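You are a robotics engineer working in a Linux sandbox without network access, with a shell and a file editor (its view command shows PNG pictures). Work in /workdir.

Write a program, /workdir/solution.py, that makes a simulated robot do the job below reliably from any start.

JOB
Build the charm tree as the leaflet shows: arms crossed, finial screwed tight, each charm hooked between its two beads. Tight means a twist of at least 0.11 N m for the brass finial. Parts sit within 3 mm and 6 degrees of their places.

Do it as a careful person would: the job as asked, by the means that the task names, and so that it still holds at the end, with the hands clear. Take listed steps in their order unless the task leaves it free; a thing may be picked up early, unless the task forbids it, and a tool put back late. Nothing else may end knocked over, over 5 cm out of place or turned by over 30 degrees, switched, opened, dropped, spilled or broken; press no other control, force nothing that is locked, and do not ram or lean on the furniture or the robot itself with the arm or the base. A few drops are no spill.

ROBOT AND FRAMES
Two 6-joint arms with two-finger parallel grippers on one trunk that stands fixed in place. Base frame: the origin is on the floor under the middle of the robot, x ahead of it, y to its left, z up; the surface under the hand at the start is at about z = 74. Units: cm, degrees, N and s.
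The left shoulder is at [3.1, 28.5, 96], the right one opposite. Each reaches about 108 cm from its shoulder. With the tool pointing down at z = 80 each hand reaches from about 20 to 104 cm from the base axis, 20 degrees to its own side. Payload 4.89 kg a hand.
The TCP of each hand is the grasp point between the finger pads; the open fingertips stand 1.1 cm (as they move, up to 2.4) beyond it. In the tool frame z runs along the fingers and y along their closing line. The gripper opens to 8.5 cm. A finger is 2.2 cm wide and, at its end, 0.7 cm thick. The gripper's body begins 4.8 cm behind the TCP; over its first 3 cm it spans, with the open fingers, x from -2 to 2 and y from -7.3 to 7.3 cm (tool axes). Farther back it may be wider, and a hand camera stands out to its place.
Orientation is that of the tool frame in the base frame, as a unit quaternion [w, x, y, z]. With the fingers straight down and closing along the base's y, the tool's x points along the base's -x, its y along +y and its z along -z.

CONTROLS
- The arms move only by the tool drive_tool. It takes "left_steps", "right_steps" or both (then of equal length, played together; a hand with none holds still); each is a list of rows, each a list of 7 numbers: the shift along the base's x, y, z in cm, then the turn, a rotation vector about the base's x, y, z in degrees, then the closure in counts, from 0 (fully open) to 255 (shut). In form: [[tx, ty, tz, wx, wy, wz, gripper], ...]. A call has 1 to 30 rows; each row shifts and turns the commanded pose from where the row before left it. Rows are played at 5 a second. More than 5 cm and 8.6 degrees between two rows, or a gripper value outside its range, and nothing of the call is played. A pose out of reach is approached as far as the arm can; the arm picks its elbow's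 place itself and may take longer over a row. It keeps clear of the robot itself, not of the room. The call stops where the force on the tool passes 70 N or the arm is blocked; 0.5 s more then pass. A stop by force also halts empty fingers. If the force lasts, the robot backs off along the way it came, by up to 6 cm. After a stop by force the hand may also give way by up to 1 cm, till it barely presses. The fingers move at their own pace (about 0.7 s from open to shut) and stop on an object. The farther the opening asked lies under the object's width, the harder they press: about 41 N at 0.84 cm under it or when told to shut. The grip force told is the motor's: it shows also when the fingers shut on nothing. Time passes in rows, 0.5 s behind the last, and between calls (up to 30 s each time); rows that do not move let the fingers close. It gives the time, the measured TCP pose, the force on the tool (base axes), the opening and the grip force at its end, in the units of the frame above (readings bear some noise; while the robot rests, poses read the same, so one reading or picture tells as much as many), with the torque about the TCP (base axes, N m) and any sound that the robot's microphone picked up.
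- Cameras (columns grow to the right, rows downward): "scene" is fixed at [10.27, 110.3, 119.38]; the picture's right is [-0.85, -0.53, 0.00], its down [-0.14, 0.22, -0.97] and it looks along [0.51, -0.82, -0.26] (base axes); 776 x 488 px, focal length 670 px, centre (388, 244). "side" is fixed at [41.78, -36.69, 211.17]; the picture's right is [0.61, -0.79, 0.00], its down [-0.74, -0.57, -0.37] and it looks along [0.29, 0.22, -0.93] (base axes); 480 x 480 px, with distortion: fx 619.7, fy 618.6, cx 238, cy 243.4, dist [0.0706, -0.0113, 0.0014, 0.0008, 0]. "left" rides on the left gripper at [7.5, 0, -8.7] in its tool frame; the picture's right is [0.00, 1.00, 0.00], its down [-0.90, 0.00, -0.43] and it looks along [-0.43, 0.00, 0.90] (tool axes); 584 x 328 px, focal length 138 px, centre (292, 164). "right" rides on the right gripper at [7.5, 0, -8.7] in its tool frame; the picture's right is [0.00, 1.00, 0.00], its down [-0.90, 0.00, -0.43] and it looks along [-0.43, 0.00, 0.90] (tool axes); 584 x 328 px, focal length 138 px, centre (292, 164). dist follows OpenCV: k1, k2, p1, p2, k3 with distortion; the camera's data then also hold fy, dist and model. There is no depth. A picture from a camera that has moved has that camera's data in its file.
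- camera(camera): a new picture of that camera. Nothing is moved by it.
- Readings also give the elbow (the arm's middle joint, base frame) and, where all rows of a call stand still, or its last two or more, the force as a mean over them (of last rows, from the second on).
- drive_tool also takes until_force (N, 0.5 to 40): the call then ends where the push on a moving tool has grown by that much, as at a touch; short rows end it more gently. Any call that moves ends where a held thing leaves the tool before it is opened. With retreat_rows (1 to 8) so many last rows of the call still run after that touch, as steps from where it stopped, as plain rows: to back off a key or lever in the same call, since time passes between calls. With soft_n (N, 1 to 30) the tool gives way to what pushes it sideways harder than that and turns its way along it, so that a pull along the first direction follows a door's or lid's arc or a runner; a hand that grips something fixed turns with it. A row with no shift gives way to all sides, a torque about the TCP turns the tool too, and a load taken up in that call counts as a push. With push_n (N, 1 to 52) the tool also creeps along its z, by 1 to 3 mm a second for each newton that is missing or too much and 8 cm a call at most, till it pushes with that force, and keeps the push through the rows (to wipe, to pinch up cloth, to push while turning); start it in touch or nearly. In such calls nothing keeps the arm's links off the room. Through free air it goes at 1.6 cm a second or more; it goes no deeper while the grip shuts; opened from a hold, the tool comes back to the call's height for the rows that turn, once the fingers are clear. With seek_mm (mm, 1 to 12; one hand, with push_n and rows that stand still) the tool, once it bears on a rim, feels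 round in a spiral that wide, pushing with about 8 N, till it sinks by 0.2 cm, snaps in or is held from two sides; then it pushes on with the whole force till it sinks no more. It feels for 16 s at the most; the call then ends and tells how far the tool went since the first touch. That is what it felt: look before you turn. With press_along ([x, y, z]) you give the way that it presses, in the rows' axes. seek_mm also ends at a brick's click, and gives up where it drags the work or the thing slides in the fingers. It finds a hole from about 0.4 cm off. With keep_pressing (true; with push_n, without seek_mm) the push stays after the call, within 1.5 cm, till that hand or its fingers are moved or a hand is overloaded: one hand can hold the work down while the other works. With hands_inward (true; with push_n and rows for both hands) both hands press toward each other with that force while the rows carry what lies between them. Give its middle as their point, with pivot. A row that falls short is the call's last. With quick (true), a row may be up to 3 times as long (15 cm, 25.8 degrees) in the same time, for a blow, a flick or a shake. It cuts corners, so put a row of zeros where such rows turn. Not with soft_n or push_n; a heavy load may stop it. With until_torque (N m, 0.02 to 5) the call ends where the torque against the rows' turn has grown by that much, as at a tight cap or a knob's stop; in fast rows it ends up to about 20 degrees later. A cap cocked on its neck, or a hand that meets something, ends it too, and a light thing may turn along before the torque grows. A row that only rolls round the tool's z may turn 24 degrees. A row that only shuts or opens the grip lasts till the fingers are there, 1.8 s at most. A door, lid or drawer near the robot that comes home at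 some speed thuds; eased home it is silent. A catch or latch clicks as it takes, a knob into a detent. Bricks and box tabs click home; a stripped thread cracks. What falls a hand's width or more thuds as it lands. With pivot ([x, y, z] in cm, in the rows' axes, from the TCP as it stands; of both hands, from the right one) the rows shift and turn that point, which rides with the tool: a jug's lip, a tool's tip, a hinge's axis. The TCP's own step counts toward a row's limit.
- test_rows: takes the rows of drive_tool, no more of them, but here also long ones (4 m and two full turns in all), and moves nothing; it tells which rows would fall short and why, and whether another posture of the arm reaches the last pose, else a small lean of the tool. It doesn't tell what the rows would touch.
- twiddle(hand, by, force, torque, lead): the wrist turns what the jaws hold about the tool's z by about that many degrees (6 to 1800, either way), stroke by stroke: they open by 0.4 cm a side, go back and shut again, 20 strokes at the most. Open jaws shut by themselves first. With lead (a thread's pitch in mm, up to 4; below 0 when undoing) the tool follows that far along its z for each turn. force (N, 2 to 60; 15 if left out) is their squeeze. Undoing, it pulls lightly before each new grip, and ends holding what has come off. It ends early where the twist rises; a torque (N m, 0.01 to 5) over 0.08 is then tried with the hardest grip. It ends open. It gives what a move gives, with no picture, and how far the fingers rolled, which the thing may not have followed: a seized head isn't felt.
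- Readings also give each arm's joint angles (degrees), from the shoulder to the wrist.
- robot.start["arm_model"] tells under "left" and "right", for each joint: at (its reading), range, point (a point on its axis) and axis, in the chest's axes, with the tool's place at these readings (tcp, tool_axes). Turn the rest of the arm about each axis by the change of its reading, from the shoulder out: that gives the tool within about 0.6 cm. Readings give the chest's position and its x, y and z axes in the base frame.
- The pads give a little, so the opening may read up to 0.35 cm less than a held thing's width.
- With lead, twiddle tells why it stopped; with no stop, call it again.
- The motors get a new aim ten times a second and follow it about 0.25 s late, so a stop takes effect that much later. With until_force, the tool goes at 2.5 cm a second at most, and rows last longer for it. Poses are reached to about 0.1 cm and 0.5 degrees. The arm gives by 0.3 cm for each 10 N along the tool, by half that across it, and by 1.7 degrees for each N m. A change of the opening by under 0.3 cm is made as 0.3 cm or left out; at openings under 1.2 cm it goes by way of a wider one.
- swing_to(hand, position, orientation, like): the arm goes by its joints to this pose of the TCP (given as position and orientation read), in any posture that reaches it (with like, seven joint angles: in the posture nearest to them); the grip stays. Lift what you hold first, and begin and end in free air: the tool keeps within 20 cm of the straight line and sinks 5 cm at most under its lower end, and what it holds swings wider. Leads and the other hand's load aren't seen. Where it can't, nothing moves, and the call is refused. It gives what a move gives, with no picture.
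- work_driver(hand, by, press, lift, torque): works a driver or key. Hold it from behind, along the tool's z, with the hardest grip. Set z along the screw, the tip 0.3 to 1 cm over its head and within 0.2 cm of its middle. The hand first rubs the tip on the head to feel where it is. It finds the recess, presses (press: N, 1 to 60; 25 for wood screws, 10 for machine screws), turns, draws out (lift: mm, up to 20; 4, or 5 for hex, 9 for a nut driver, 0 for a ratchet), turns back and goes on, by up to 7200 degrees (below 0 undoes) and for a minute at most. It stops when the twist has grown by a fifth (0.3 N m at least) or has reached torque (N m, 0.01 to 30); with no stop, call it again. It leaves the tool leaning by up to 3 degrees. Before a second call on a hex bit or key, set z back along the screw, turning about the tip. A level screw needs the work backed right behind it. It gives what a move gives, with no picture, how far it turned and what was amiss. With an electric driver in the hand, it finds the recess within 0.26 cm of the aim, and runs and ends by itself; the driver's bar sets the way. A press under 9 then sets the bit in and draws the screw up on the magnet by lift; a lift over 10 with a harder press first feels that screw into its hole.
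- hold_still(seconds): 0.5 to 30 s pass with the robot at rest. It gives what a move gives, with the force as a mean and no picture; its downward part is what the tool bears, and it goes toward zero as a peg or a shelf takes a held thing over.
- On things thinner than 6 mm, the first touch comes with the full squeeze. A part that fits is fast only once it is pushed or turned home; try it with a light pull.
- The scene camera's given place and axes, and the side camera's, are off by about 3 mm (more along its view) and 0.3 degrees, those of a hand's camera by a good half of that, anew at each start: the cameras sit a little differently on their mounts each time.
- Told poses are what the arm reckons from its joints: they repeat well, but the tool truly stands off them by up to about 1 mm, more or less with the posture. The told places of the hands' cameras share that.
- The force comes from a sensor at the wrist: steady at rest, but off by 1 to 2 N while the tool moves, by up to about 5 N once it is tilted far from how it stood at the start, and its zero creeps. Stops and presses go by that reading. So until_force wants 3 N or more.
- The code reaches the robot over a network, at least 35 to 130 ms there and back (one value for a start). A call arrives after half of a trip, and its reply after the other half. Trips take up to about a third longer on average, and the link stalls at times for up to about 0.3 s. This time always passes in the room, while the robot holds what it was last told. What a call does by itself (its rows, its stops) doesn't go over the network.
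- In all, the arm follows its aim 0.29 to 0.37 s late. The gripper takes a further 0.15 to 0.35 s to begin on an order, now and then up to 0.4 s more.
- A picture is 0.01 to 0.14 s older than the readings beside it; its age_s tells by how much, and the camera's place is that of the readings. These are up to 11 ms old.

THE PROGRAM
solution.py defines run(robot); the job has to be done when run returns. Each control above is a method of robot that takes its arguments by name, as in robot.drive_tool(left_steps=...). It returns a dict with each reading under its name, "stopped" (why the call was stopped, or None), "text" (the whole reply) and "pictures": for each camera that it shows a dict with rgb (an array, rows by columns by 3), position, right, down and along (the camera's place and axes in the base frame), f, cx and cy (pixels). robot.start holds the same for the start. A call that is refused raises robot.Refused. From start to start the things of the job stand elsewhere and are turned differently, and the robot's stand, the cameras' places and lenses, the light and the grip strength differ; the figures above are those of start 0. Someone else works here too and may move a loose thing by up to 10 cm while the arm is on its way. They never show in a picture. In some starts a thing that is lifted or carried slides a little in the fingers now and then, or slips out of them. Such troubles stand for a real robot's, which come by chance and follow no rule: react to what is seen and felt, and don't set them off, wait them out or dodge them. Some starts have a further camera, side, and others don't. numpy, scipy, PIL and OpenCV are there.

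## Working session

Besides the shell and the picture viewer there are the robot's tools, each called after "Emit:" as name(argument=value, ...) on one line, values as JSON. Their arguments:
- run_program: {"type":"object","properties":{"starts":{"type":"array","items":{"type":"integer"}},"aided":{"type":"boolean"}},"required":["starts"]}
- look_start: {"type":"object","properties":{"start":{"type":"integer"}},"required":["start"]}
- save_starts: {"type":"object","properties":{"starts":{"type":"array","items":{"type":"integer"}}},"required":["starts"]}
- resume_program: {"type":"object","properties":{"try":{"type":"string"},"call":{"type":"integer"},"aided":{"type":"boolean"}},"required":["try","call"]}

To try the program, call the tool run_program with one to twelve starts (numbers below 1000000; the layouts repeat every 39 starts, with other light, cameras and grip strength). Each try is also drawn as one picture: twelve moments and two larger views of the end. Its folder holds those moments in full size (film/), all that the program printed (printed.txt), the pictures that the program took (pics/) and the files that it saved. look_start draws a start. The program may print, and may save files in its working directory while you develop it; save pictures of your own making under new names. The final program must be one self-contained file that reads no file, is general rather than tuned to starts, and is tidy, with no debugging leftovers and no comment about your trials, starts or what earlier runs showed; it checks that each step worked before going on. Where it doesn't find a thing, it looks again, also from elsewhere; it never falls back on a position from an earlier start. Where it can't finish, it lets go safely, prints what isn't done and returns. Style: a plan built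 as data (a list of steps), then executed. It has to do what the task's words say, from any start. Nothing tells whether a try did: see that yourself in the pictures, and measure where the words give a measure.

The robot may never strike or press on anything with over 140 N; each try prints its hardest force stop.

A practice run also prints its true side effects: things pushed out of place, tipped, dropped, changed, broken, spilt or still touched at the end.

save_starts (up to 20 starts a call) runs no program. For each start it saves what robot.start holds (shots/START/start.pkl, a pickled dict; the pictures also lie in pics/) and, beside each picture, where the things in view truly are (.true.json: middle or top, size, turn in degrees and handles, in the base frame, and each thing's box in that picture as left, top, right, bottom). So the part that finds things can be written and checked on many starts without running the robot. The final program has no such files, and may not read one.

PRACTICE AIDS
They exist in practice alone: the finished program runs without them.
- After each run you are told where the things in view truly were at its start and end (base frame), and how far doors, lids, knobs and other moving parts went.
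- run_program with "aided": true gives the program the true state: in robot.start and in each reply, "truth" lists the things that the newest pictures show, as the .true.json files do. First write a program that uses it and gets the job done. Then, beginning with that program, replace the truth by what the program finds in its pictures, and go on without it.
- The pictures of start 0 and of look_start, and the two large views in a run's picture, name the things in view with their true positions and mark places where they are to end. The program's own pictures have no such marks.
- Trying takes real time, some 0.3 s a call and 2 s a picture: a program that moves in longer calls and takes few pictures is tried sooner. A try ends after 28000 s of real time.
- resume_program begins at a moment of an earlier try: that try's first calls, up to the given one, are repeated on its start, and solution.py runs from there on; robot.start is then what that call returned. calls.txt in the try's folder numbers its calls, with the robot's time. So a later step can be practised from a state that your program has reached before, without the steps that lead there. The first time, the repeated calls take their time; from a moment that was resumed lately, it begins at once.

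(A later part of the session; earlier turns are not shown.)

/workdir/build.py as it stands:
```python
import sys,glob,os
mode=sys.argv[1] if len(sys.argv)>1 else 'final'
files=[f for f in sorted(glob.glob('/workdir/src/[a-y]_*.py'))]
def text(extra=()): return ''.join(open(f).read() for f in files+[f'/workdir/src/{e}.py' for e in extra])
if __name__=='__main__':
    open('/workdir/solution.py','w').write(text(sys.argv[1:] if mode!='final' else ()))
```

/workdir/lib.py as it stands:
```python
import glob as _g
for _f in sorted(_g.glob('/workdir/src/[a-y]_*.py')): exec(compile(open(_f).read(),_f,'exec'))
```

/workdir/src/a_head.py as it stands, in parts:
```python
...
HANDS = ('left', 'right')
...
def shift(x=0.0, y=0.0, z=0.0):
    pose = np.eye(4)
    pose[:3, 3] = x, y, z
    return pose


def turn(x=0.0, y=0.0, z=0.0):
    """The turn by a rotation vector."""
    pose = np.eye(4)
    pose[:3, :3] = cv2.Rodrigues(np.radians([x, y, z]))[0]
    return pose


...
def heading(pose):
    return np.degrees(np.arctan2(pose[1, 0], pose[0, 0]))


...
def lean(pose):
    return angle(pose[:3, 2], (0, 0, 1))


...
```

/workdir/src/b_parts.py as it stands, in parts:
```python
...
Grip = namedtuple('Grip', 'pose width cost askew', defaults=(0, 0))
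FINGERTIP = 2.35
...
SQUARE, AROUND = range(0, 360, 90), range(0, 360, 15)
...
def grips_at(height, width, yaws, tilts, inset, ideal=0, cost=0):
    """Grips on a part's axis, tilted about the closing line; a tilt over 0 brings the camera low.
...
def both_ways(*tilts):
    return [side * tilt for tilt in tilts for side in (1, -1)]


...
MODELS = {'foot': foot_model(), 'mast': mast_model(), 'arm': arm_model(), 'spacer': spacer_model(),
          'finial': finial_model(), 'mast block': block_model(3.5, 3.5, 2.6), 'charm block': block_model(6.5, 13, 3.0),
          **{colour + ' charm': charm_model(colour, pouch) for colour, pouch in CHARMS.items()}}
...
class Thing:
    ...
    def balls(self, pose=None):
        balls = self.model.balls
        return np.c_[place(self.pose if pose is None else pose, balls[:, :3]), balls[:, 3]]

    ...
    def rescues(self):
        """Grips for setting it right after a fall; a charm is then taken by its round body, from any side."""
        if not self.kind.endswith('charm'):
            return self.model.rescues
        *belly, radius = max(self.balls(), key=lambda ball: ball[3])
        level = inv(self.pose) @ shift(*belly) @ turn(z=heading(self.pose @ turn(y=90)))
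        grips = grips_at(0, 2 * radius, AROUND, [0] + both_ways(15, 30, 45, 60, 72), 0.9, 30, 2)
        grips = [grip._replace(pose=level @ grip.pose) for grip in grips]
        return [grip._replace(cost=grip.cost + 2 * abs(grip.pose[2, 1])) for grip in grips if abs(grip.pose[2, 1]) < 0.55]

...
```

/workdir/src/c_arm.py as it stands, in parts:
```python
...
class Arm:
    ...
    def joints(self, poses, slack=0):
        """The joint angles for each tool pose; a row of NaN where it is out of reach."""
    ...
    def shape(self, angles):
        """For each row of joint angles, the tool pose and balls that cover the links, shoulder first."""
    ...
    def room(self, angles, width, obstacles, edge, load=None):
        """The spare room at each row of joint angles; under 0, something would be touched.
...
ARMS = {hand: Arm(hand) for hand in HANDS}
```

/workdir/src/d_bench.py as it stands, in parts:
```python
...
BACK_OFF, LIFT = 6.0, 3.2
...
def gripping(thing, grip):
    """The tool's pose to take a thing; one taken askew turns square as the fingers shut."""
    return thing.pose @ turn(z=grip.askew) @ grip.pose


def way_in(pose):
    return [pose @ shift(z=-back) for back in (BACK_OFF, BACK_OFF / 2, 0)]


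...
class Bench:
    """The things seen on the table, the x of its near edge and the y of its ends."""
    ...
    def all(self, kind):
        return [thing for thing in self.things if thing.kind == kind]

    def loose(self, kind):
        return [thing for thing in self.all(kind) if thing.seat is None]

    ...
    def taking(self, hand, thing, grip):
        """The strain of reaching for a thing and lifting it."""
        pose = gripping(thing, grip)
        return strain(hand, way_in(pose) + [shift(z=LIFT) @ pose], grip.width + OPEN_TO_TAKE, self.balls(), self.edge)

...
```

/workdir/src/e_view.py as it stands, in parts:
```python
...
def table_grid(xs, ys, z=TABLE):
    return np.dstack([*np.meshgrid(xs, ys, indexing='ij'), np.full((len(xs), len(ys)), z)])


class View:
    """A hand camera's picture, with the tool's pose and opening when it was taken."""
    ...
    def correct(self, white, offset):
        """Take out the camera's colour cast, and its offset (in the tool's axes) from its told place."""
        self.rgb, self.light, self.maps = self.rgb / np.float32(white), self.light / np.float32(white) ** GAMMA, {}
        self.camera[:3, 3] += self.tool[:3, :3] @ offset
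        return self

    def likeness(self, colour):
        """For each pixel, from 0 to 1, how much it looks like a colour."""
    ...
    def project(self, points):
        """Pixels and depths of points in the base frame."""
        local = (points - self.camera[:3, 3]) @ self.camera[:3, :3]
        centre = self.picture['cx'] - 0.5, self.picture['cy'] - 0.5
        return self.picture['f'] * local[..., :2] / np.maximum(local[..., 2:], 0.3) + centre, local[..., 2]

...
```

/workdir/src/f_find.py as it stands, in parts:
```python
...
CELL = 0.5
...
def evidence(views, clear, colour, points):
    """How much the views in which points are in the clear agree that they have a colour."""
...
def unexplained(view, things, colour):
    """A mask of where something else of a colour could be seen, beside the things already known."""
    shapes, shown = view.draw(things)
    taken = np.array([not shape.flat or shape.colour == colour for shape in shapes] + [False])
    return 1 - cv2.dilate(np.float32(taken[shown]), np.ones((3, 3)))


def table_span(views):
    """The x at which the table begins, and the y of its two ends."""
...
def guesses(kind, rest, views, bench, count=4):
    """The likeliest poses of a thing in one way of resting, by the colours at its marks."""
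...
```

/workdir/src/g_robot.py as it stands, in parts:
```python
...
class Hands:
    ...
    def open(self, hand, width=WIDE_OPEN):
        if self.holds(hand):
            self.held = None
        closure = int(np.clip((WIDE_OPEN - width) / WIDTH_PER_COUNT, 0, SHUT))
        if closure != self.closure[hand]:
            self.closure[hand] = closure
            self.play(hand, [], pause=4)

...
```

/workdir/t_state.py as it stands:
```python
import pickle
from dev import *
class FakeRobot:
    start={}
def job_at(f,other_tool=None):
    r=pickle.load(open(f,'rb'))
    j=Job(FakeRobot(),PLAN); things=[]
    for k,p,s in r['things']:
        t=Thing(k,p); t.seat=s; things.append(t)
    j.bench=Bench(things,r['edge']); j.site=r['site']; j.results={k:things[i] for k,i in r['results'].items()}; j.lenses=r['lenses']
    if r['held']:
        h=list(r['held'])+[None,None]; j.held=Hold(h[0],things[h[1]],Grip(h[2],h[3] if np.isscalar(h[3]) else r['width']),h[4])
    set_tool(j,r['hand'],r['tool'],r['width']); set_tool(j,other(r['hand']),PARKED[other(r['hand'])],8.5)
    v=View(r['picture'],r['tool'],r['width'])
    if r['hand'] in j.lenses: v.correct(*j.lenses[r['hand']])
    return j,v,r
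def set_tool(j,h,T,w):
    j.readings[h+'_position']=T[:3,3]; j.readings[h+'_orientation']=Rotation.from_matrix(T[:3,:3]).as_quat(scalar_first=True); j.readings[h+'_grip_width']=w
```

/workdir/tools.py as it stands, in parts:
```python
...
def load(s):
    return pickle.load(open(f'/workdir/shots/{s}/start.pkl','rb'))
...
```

```bash
cd /workdir && export OMP_NUM_THREADS=1; awk '$1>1060 && $1<1240' runs/017_start26/log.txt | grep -vE "seen|gauge" | cut -c1-170 | head -48; awk '$1>799 && $1<1000' runs/017_start22/log.txt | grep -vE "seen|gauge|look v" | cut -c1-200 | head -30
```

```text
1061.5 c396 DROP blue charm travel 19 33 (66.1 -24.2 90.5)
1066.6 c398 SETBACK in travel_to the blue charm has slipped out
1066.6 c398 !! FAILED first blue charm the blue charm has slipped out
1083.0 c405 look v129 right look_around-survey (71.0 -24.0 110.0) tilt 0
1085.5 c407 look v130 right look_around-survey (91.0 -15.9 108.0) tilt 15
1092.6 c410 look v131 left look_around-survey (71.0 32.1 110.1) tilt 0
1095.1 c412 look v132 left look_around-survey (93.0 34.0 107.9) tilt 20
1097.6 c414 look v133 left look_around-survey (91.0 12.0 108.0) tilt 20
1100.1 c416 look v134 left look_around-survey (72.0 6.0 110.0) tilt 0
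1104.2 c418 look v135 left look_around-survey (82.0 20.0 108.0) tilt 5
1107.2 c420 look v136 left look_around-survey (84.0 52.0 108.0) tilt 5
1111.0 c422 look v137 left look_around-survey (63.0 17.9 108.0) tilt 10
1118.1 c425 look v138 right look_around-survey (78.0 -6.0 109.0) tilt 5
1121.5 c427 look v139 right look_around-survey (84.0 -42.0 108.0) tilt 5
1124.8 c429 look v140 right look_around-survey (63.0 -12.0 108.0) tilt 10
1129.5 c431 look v141 right study-new (86.5 -32.2 88.9) tilt 0
1134.3 c433 look v142 right study-new (88.6 -35.9 87.9) tilt 25
1146.0 c436 look v143 right study-new (86.9 -28.1 87.9) tilt 25
1146.0 c436   study True loose (86.5 -32.3 78.9) (86.5 -32.1 78.9) blue charm err (0.10 -0.08 -0.02) yaw 1.5 lean 0.0/0 match 0.27
1146.0 c436 survey 15 things; tree 12 ['blue charm'] []
1146.0 c436 == STEP first blue charm real 1448
1146.0 c436   choose ['blue charm'] {} right cost 1.9 lean 0 tilt 0 0.1s
1154.1 c439 look v144 right take-new (86.5 -32.1 91.9) tilt 0
1154.1 c439   locate 1 moved (-0.00 -0.01 0.00) blue charm err (0.09 -0.08 -0.02) yaw 1.5 lean 0.0/0 match 0.33
1158.6 c442 look v145 right take-new (86.5 -32.1 85.9) tilt 0
1158.6 c442   locate 1 moved (-0.00 0.02 0.00) blue charm err (0.09 -0.07 -0.02) yaw 1.5 lean 0.0/0 match 0.35
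1161.0 c444 look v146 right take-new (86.5 -32.1 85.9) tilt 0
1163.3 c446 look v147 right take-new (86.5 -32.1 89.0) tilt 0
1163.3 c446   took blue charm right 1.86 F (-0.2 -0.5 -1.0)
1163.3 c446   choose ['blue charm'] {} right cost 1.8 lean 0 tilt 0 0.1s
1169.9 c448 look v148 right build_in-hang (62.7 -19.8 99.6) tilt 0
1169.9 c448   locate 12 moved (-0.03 -0.03 0.01) arm err (-0.00 -0.04 0.01) yaw -0.5 lean 0.5/0 match 0.56
1169.9 c448   locate 1 moved (0.00 -0.00 0.01) arm err (0.01 -0.03 0.02) yaw -0.4 lean 0.1/0 match 0.56
1178.4 c451   fitted True (-0.03 -0.04 0.09) F (-0.1 -0.4 -0.3)
1183.5 c454 look v149 right build_in-hang (59.8 -17.0 103.3) tilt 1
1183.5 c454   locate 1 moved (0.03 -0.15 -0.00) blue charm err (-0.03 -0.04 0.00) yaw 0.6 lean 0.1/1 match 0.50
1183.5 c454 == STEP second blue charm real 1483
1183.5 c454   choose [] {} None 0.0s
1196.5 c459 look v150 right look_around-survey (71.0 -24.0 110.0) tilt 0
1199.0 c461 look v151 right look_around-survey (91.0 -16.0 108.0) tilt 15
1206.0 c464 look v152 left look_around-survey (71.0 32.0 110.0) tilt 0
1208.6 c466 look v153 left look_around-survey (93.0 34.1 108.0) tilt 20
1211.3 c468 look v154 left look_around-survey (91.0 12.0 108.1) tilt 20
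1213.9 c470 look v155 left look_around-survey (72.0 6.0 110.0) tilt 0
1218.4 c472 look v156 left look_around-survey (82.0 20.0 108.0) tilt 5
1221.4 c474 look v157 left look_around-survey (84.0 52.0 108.0) tilt 5
1225.2 c476 look v158 left look_around-survey (63.1 18.0 108.0) tilt 10
1232.4 c479 look v159 right look_around-survey (78.0 -6.0 109.0) tilt 5
 799.6 c294 DROP red charm travel 24 33 (77.7 1.3 100.3)
 804.6 c296 SETBACK in travel_to the red charm has slipped out
 804.6 c296 !! FAILED first red charm the red charm has slipped out
 811.8 c300 SETBACK in travel_to the left hand has no clear way
 811.8 c300 SETBACK in survey the left hand has no clear way
 813.1 c301 SETBACK in travel_to the left hand has no clear way
 813.1 c301 SETBACK in survey the left hand has no clear way
 895.3 c338   study True loose (78.9 -8.3 75.9) (78.7 -8.2 75.9) red charm err (-0.04 -0.03 0.04) yaw -1.5 lean 101.4/101 match 0.60
 895.3 c338 survey 16 things; tree 8 [] ['red charm']
 895.3 c338 == STEP first red charm real 1191
 895.3 c338   choose ['red charm'] {} None 0.0s
 895.3 c338   choose ['red charm'] {'rescue': True} right cost 4.8 lean 101 tilt 75 2.6s
 917.3 c342   locate 1 moved (0.10 -0.05 0.00) red charm err (0.07 -0.08 0.04) yaw -1.6 lean 101.4/101 match 0.61
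 921.9 c345   locate 1 moved (0.06 -0.00 0.00) red charm err (0.12 -0.09 0.04) yaw -1.4 lean 101.4/101 match 0.53
 926.6 c349   took red charm right 3.67 F (0.7 1.1 -1.2)
 926.6 c349   choose ['red charm'] {} right cost 1.3 lean 101 tilt 75 2.6s
 951.0 c357 SETBACK in locate the red charm is not where it should be
 951.0 c357 SETBACK in set_down the red charm is not where it should be
 951.0 c357 !! FAILED first red charm the red charm is not where it should be
```

```bash
cd /workdir && export OMP_NUM_THREADS=1; cat > t_tmp.py <<'EOF'
from t_state import *
np.set_printoptions(precision=2,suppress=True,linewidth=200)
D='runs/017_start26/v%03d.pkl'
vs=[job_at(D%k)[1] for k in range(129,141)]; j,_,r=job_at(D%144)
p=np.array([[60.5,-18,75.9]]); ims=[]
for t in r['truth'] or []:
    if 'blue' in t['name']: print(t['centre'],t.get('tilt'))
for k in (0,1,5,9,10,11):
    v=vs[k]; (u,w),=v.project(p)[0].astype(int); 
    rgb=np.pad(v.picture['rgb'],((60,60),(60,60),(0,0))); like=np.pad(v.likeness('blue'),60)
    if not(0<=u<584 and 0<=w<328): continue
    a=rgb[w+35:w+85,u+35:u+85]; b=np.dstack([like[w+35:w+85,u+35:u+85]*255]*3).astype(np.uint8)
    ims.append(cv2.resize(np.vstack([a,b]),None,fx=4,fy=4,interpolation=cv2.INTER_NEAREST))
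cv2.imwrite('v/a.png',np.hstack(ims)[...,::-1])
j.bench.ends=table_span(vs)[1]; print(j.bench.edge,j.bench.ends)
for rest in MODELS['blue charm'].rests: print([g[:3,3] for g in guesses('blue charm',rest,vs,j.bench)])
EOF
python3 t_tmp.py
```

```text
[61.3, -17.4, 75.5] 109
[86.4, -32.0, 79.9] 0
59.25 (np.float64(-3.0), np.float64(89.5))
[]
[]
[]
[]
```

View /workdir/v/a.png

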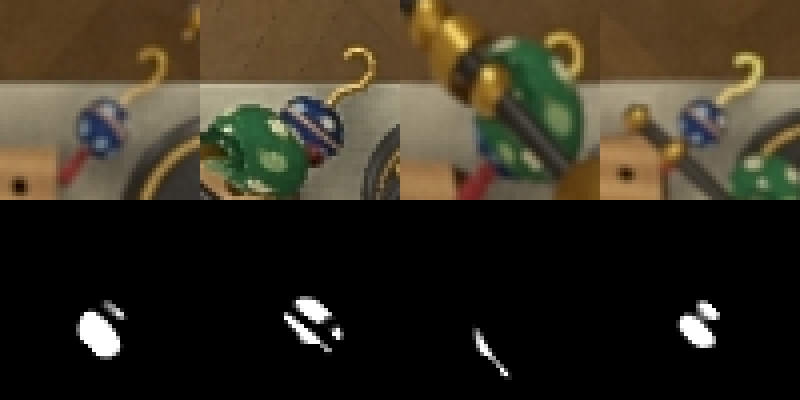

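```bash
cd /workdir && export OMP_NUM_THREADS=1; cat > t_span.py <<'EOF'
from t_state import *
import glob,re,sys
def surveys(d):
    ks=[int(m.group(1)) for m in re.finditer(r'look v(\d+) right look_around-survey \(7[01]\.\d -2[34]',open(d+'/log.txt').read())]
    for k in ks:
        fs=[d+'/v%03d.pkl'%i for i in range(k,k+6)]
        try: rs=[pickle.load(open(f,'rb')) for f in fs]
        except FileNotFoundError: continue
        if not all(r['tag'].startswith('look_around') for r in rs): continue
        lenses=pickle.load(open(sorted(glob.glob(d+'/v*.pkl'))[-1],'rb'))['lenses']
        yield k,[View(r['picture'],r['tool'],r['width']).correct(*lenses[r['hand']]) for r in rs]
if __name__=='__main__':
    out={}
    for d in sorted(glob.glob('runs/01[3567]_start*[0-9]')):
        for k,vs in list(surveys(d))[:4]:
            xs, ys = np.arange(40, 100, CELL), np.arange(-90, 90, CELL)
            out[d,k]=evidence(vs, [unexplained(view, [], 'table') for view in vs], 'table', table_grid(xs, ys)),table_span(vs)
    pickle.dump(out,open('v/span.pkl','wb'))
    last=None
    for (d,k),(top,(e,(a,b))) in out.items():
        print(('\n'+d[5:] if d!=last else ''),'%.2f %.0f %.0f |'%(e,a,b),end=''); last=d
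EOF
python3 t_span.py
```

```text
013_start1 63.75 -66 90 | 63.75 -66 90 | 64.25 -66 90 | 63.75 -66 90 |
013_start10 68.25 -61 90 | 68.75 -61 90 | 68.75 -61 90 | 68.75 -61 62 |
013_start11 58.75 -61 62 | 59.25 1 62 |
013_start12 58.75 -56 66 | 58.75 -56 66 | 58.75 -56 66 |
013_start13 63.75 -62 90 | 63.75 -62 90 |
013_start14 63.75 -46 76 | 63.75 -46 76 |
013_start2 58.75 -61 62 | 58.75 -62 62 | 59.25 -61 62 |
013_start3 58.75 -56 66 | 58.75 -56 66 |
013_start5 58.75 -56 66 | 58.75 -56 66 | 58.75 -56 66 |
013_start6 58.75 -46 77 | 58.75 -46 77 |
013_start7 58.75 -46 76 | 58.75 -46 76 |
013_start8 58.75 -52 71 | 58.75 -51 90 |
015_start1 63.75 -66 90 | 64.25 -66 90 |
015_start10 68.75 -61 62 | 68.25 -61 62 |
015_start17 58.75 -56 66 | 58.75 -56 66 |
015_start9 63.75 -46 76 | 63.75 -46 76 |
016_start16 58.75 -56 66 | 58.75 -56 66 | 58.75 -56 66 | 58.75 -56 66 |
016_start18 58.75 -51 90 | 58.75 -51 90 | 58.75 -51 72 | 58.75 -51 72 |
016_start19 58.75 -52 90 | 58.75 -52 90 | 58.75 -52 90 | 58.75 -52 90 |
016_start35 58.75 -56 66 | 58.75 -56 66 | 58.75 -56 66 | 58.75 -56 66 |
016_start36 58.75 -61 62 | 58.75 -61 62 | 59.25 -61 62 | 58.75 -61 62 |
016_start37 58.75 -56 66 | 58.75 -56 66 | 58.75 -56 66 | 58.75 -56 66 |
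017_start20 58.75 -61 90 | 58.75 -61 90 | 58.75 -61 62 | 58.75 -61 62 |
017_start22 59.25 -56 66 | 58.75 -56 66 | 59.25 -56 66 | 59.25 -56 66 |
017_start23 58.75 -46 76 | 58.75 -46 76 | 58.75 -46 76 | 58.75 -46 76 |
017_start25 58.75 -52 71 | 58.75 -51 71 | 58.75 -52 71 | 58.75 -52 71 |
017_start26 58.75 -66 90 | 58.75 -66 90 | 58.75 -66 56 | 59.25 -66 90 |
017_start27 58.75 -56 67 | 58.75 -56 67 | 58.75 -56 67 | 58.75 -56 67 |
017_start37 58.75 -56 66 | 58.75 -56 66 | 58.75 -56 66 | 58.75 -56 66 |
017_start38 59.25 -56 66 | 59.25 -56 66 | 59.25 -56 66 | 59.25 -56 66 |
```

```bash
cd /workdir && export OMP_NUM_THREADS=1; cat > t_tmp.py <<'EOF'
from t_state import *
out=pickle.load(open('v/span.pkl','rb'))
keys=[k for k in out if '013_start11' in k[0] or '017_start26' in k[0] or '013_start10' in k[0]][::1]
ims=[(out[k][0]*255).astype(np.uint8) for k in keys][:9]
while len(ims)%3: ims.append(ims[0]*0)
cv2.imwrite('v/a.png',np.vstack([np.hstack(ims[i:i+3]) for i in range(0,len(ims),3)])); print(keys)
xs, ys = np.arange(40, 100, CELL), np.arange(-90, 90, CELL)
last=None
for (d,k),(top,_) in out.items():
    def begin(share): return np.argmax(np.cumsum(share.max() / 3 - share))
    near = begin(np.percentile(top[:, abs(ys) < 45], 75, axis=1))
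    along = np.percentile(top[near + 2:], 85, axis=0)
    print(('\n'+d[5:] if d!=last else ''),'%.2f %.0f %.0f |'%(xs[near] + CELL / 2, ys[begin(along)], ys[::-1][begin(along[::-1])]),end=''); last=d
EOF
python3 t_tmp.py
```

```text
[('runs/013_start10', 1), ('runs/013_start10', 48), ('runs/013_start10', 58), ('runs/013_start10', 68), ('runs/013_start11', 1), ('runs/013_start11', 79), ('runs/017_start26', 1), ('runs/017_start26', 9), ('runs/017_start26', 25), ('runs/017_start26', 104)]

013_start1 63.75 -88 90 | 63.75 -82 90 | 63.75 -84 90 | 63.75 -82 90 |
013_start10 68.25 -85 90 | 68.25 -89 90 | 68.25 -89 90 | 68.25 -84 90 |
013_start11 58.75 -90 90 | 58.75 -90 90 |
013_start12 58.75 -90 90 | 58.75 -90 90 | 58.75 -90 90 |
013_start13 63.75 -88 90 | 63.75 -90 90 |
013_start14 63.75 -86 90 | 63.75 -85 90 |
013_start2 58.75 -90 90 | 58.75 -90 90 | 58.75 -90 90 |
013_start3 58.75 -90 90 | 58.75 -90 90 |
013_start5 58.75 -90 90 | 58.75 -90 90 | 58.75 -90 90 |
013_start6 58.75 -87 90 | 58.75 -88 90 |
013_start7 58.75 -87 90 | 58.75 -86 90 |
013_start8 58.75 -89 90 | 58.75 -89 90 |
015_start1 63.75 -88 90 | 63.75 -82 90 |
015_start10 68.25 -85 90 | 68.25 -90 90 |
015_start17 58.75 -90 90 | 58.75 -90 90 |
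015_start9 63.75 -85 90 | 63.75 -86 90 |
016_start16 58.75 -90 90 | 58.75 -90 90 | 58.75 -90 90 | 58.75 -90 90 |
016_start18 58.75 -90 90 | 58.75 -90 90 | 58.75 -88 90 | 58.75 -90 90 |
016_start19 58.75 -90 90 | 58.75 -90 90 | 58.75 -90 90 | 58.75 -90 90 |
016_start35 58.75 -90 90 | 58.75 -90 90 | 58.75 -90 90 | 58.75 -90 90 |
016_start36 58.75 -90 90 | 58.75 -90 90 | 58.75 -90 90 | 58.75 -90 90 |
016_start37 58.75 -90 90 | 58.75 -90 90 | 58.75 -90 90 | 58.75 -90 90 |
017_start20 58.75 -90 90 | 58.75 -90 90 | 58.75 -90 90 | 58.75 -90 90 |
017_start22 58.75 -90 90 | 58.75 -90 90 | 58.75 -90 90 | 58.75 -90 90 |
017_start23 58.75 -88 90 | 58.75 -88 90 | 58.75 -88 90 | 58.75 -88 90 |
017_start25 58.75 -89 90 | 58.75 -89 90 | 58.75 -90 90 | 58.75 -89 90 |
017_start26 58.75 -90 90 | 58.75 -90 90 | 58.75 -90 90 | 58.75 -90 90 |
017_start27 58.75 -90 90 | 58.75 -90 90 | 58.75 -90 90 | 58.75 -90 90 |
017_start37 58.75 -90 90 | 58.75 -90 90 | 58.75 -90 90 | 58.75 -90 90 |
017_start38 58.75 -90 90 | 58.75 -90 90 | 58.75 -90 90 | 58.75 -90 90 |
```

View /workdir/v/a.png

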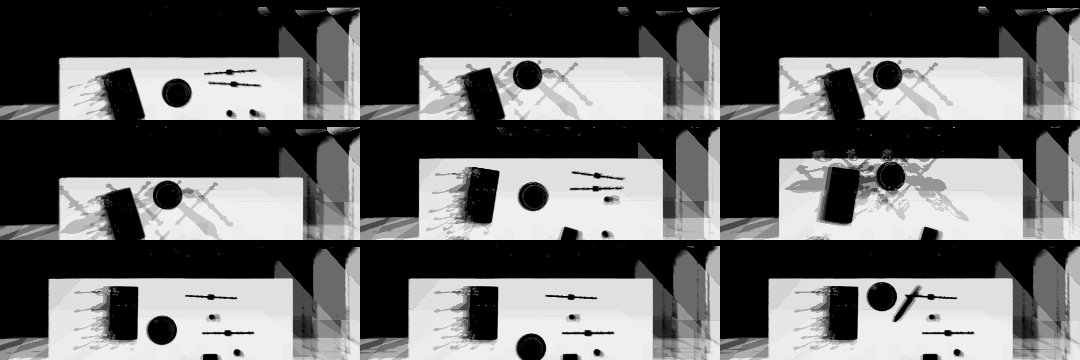

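```bash
cd /workdir && export OMP_NUM_THREADS=1; cat > ed.py <<'EOF'
def sub(f,a,b):
    f='/workdir/src/'+f+'.py'; s=open(f).read(); assert s.count(a)==1,(f,a,s.count(a)); open(f,'w').write(s.replace(a,b))
EOF
python3 - <<'EOF'
from ed import sub
sub('f_find','''
    def begin(share):
        return np.argmax(np.cumsum(share.max() / 2 - share))

    near = begin(np.percentile(top[:, abs(ys) < 40], 60, axis=1))
    along = np.percentile(top[near + 2:near + 30], 60, axis=0)
    return xs[near] + CELL / 2, (ys[begin(along)], ys[::-1][begin(along[::-1])])
''','''    across = np.percentile(top[:, abs(ys) < 40], 70, axis=1)
    near = np.argmax(np.cumsum(across.max() / 2 - across))
    along = np.percentile(top[near + 2:near + 30], 60, axis=0)
    return xs[near] + CELL / 2, ys[along > along.max() / 2][[0, -1]]
''')
EOF
cat > t_tmp.py <<'EOF'
from t_state import *
np.set_printoptions(precision=1,suppress=True,linewidth=200)
out=pickle.load(open('v/span.pkl','rb'))
xs, ys = np.arange(40, 100, CELL), np.arange(-90, 90, CELL)
res=Counter()
for (d,k),(top,_) in out.items():
    across = np.percentile(top[:, abs(ys) < 40], 70, axis=1)
    near = np.argmax(np.cumsum(across.max() / 2 - across))
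    along = np.percentile(top[near + 2:near + 30], 60, axis=0)
    res[float(xs[near]),*map(int,ys[along > along.max() / 2][[0, -1]]//5*5)]+=1
print(sorted(res.items()))
j,v,r=job_at('runs/017_start23/v151.pkl'); th=max(j.bench.loose('red charm'),key=lambda t:lean(t.pose))
G=th.rescues()
for h in HANDS:
  rows=[]
  for g in G:
    if Bench([th],j.bench.edge).taking(h,th,g)<np.inf:
        P=gripping(th,g); poses=way_in(P)+[shift(z=LIFT)@P]; an=ARMS[h].joints(poses); links=ARMS[h].shape(an)[1]
        O=j.bench.balls([th]); D=np.array([cdist(l[:,:3],O[:,:3])-l[:,3:]-O[:,3] for l in links])[:,6:]
        i=np.unravel_index(D.argmin(),D.shape)
        rows.append((ARMS[h].room(an,g.width+2,O,j.bench.edge).min(),D.min(),i[0],i[1]+6,*O[i[2],:3],180-lean(P),heading(P)))
  print(h); print(np.array(sorted(rows,reverse=True)[:4]))
EOF
python3 t_tmp.py
```

```text
[((58.5, -70, 85), 3), ((58.5, -65, 85), 13), ((58.5, -60, 85), 29), ((58.5, -55, 85), 17), ((58.5, -50, 75), 8), ((59.0, -70, 85), 1), ((59.0, -60, 85), 6), ((63.5, -70, 85), 6), ((63.5, -65, 85), 2), ((63.5, -50, 85), 4), ((68.0, -65, 85), 4), ((68.5, -65, 85), 2)]
left
[[ -0.8   0.2   2.   18.   72.5  10.6  98.1   0.   35.5]
 [ -0.8   0.2   2.   18.   72.5  10.6  98.1   0.   20.5]
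 [ -0.8   0.2   2.   18.   72.5  10.6  98.1   0.    5.5]
 [ -0.8   0.2   2.   18.   72.5  10.6  98.1   0.  -24.5]]
right
[[  -3.1   -2.1    3.    17.    63.9    2.2   90.8   45.  -144.5]
 [  -3.8   -2.8    2.    19.    76.5    6.4   96.2   15.  -144.5]
 [  -4.6   -3.6    2.    19.    70.3   12.8   96.2   30.   170.5]
 [  -4.6   -3.6    2.    19.    70.3   12.8   96.2   30.    -9.5]]
```

```bash
cd /workdir && export OMP_NUM_THREADS=1; awk '$1>926 && $1<1075' runs/017_start22/log.txt | grep -vE "seen|look_around|study-new" | cut -c1-200 | head -22; (timeout 560 python3 t_cover.py 1 charm > v/cov_a.txt 2>&1 &) ; mkdir -p alt && cp -r src lib.py dev.py t_state.py t_cover.py tools.py alt/ && ln -sfn /workdir/runs alt/runs && sed -i 's#/workdir/src#/workdir/alt/src#' alt/lib.py && python3 - <<'EOF'
f='/workdir/alt/src/b_parts.py'; s=open(f).read()
a="""        grips = [grip._replace(pose=level @ grip.pose) for grip in grips]
"""
b="""        grips = [grip._replace(pose=level @ grip.pose @ shift(z=1.45) @ turn(x=roll) @ shift(z=-1.45), cost=grip.cost + abs(roll) / 10)
                 for grip, roll in product(grips, (0, 12, -12))]
"""
assert a in s; open(f,'w').write(s.replace(a,b))
EOF
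cd alt && head -3 dev.py && timeout 540 python3 t_cover.py 1 charm > ../v/cov_b.txt 2>&1; cd ..; sleep 15; tail -n 14 v/cov_a.txt v/cov_b.txt | cut -c1-200
```

```text
 926.6 c349 look v112 right take-new (79.5 -8.7 80.2) tilt 30
 926.6 c349   gauge (0.00 0.00 0.00) turn -0.0 before red charm err (0.18 -0.12 -0.00) yaw -1.9 lean 101.4/101 after red charm err (0.18 -0.12 -0.00) yaw -1.9 lean 101.4/101
 926.6 c349   took red charm right 3.67 F (0.7 1.1 -1.2)
 926.6 c349   choose ['red charm'] {} right cost 1.3 lean 101 tilt 75 2.6s
 941.4 c352 look v113 right set_down-new (70.5 22.1 78.7) tilt 30
 941.4 c352   gauge (0.00 0.00 0.00) turn -0.0 before red charm err (-0.15 -0.09 0.03) yaw -1.9 lean 101.4/101 after red charm err (-0.15 -0.09 0.03) yaw -1.9 lean 101.4/101
 951.0 c357 look v114 right set_down-new (67.8 20.9 82.1) tilt 30
 951.0 c357 SETBACK in locate the red charm is not where it should be
 951.0 c357 SETBACK in set_down the red charm is not where it should be
 951.0 c357 !! FAILED first red charm the red charm is not where it should be
1019.2 c392   study True loose (71.6 24.0 75.9) (71.4 23.0 75.9) red charm err (-0.08 0.00 0.06) yaw -0.5 lean 100.2/100 match 0.55
1019.2 c392 survey 16 things; tree 8 [] ['red charm']
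1019.2 c392 == STEP first red charm real 1315
1019.2 c392   choose ['red charm'] {} None 0.0s
1019.2 c392   choose ['red charm'] {'rescue': True} left cost 5.2 lean 100 tilt 70 0.2s
1028.3 c395 look v130 left take-new (67.6 23.1 82.4) tilt 30
1028.3 c395   locate 1 moved (-0.03 0.00 0.00) red charm err (-0.11 -0.01 0.06) yaw -0.7 lean 100.2/100 match 0.59
1032.6 c398 look v131 left take-new (70.7 23.0 77.2) tilt 30
1032.6 c398   locate 1 moved (-0.01 -0.01 0.00) red charm err (-0.12 -0.02 0.06) yaw -0.7 lean 100.2/100 match 0.48
1035.1 c400 look v132 left take-new (70.7 23.0 77.2) tilt 30
1037.3 c402 look v133 left take-new (70.7 23.0 80.3) tilt 30
1037.3 c402   gauge (0.00 0.00 0.00) turn -0.0 before red charm err (-0.11 -0.01 -0.01) yaw -0.9 lean 100.5/100 after red charm err (-0.11 -0.01 -0.01) yaw -0.9 lean 100.5/100
from lib import *
import tools
KINDS={'round black foot':'foot','red mast':'mast','beaded arm':'arm','red spacer':'spacer','brass finial':'finial','mast block':'mast block','charm block':'charm block','yellow pouch charm':'yellow charm','red ball charm':'red charm','green pouch charm':'green charm','blue ball charm':'blue charm'}
==> v/cov_a.txt <==
013_start5/v066.pkl second red charm [86.4 -5.6 75.9] lean 90 axis -14 room 4.5 from tree 19.2  depth 0 reach 90 bare 60 takes 0 goals 180 1s
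013_start3/v042.pkl first yellow charm [83.6 -9.3 75.9] lean 90 axis -40 room 1.2 from tree 14.2  depth 0 reach 116 bare 82 takes 0 goals 180 1s
013_start3/v052.pkl first red charm [68.2 -9.1 75.9] lean 90 axis -25 room 0.6 from tree 9.6  depth 0 reach 141 bare 107 takes 0 goals 180 1s
013_start3/v072.pkl first blue charm [90.3 -6.4 75.9] lean 90 axis 141 room 5.8 from tree 18.9  depth 0 reach 92 bare 48 takes 0 goals 180 1s
013_start2/v050.pkl first yellow charm [ 72.3 -12.8  75.9] lean 90 axis 178 room 0.6 from tree 11.6  depth 0 reach 136 bare 95 takes 0 goals 180 1s
013_start2/v050.pkl first yellow charm [ 67.  -11.9  78.5] lean 0 axis 116 room 1.5 from tree 9.9  depth 0 reach 406 bare 189 takes 0 goals 96 2s
013_start2/v085.pkl second blue charm [ 79.  -11.6  75.9] lean 90 axis 26 room 1.9 from tree 14.7  depth 0 reach 114 bare 86 takes 0 goals 180 1s
013_start12/v085.pkl second blue charm [88.4  0.3 75.9] lean 90 axis -30 room 3.9 from tree 20.7  depth 0 reach 78 bare 48 takes 0 goals 180 1s
charm lying Counter({1: 20, None: 7, 2: 6, 0: 1})
time Counter({0: 68})
charm upright Counter({1: 19, 0: 14, None: 1})

==> v/cov_b.txt <==
013_start2/v050.pkl first yellow charm [ 72.3 -12.8  75.9] lean 90 axis 178 room 0.6 from tree 11.6  depth 0 reach 336 bare 252 takes 0 goals 180 2s
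013_start2/v050.pkl first yellow charm [ 67.  -11.9  78.5] lean 0 axis 116 room 1.5 from tree 9.9  depth 0 reach 1127 bare 507 takes 0 goals 96 5s
charm lying Counter({1: 25, 2: 7, 0: 1, None: 1})
time Counter({0: 65, 5: 3})
charm upright Counter({1: 19, 0: 14, None: 1})
```

```bash
cd /workdir && export OMP_NUM_THREADS=1; rm -rf alt; python3 - <<'EOF'
from ed import sub
sub('b_parts',"""        grips = grips_at(0, 2 * radius, AROUND, [0] + both_ways(15, 30, 45, 60, 72), 0.9, 30, 2)
        grips = [grip._replace(pose=level @ grip.pose) for grip in grips]
        return [grip._replace(cost=grip.cost + 2 * abs(grip.pose[2, 1])) for grip in grips if abs(grip.pose[2, 1]) < 0.55]
""","""        pivot, grips = shift(z=FINGERTIP - 0.9), []
        for grip in grips_at(0, 2 * radius, AROUND, [0] + both_ways(15, 30, 45, 60, 72), 0.9, 30, 2):
            for roll in (0, 12, -12):
                pose = level @ grip.pose @ pivot @ turn(x=roll) @ inv(pivot)
                if abs(pose[2, 1]) < 0.55:
                    grips.append(Grip(pose, grip.width, grip.cost + abs(roll) / 10 + 2 * abs(pose[2, 1])))
        return grips
""")
EOF
python3 build.py z_rec && python3 -c "import solution" && rm -f log.txt
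```

```text
(no output)
```

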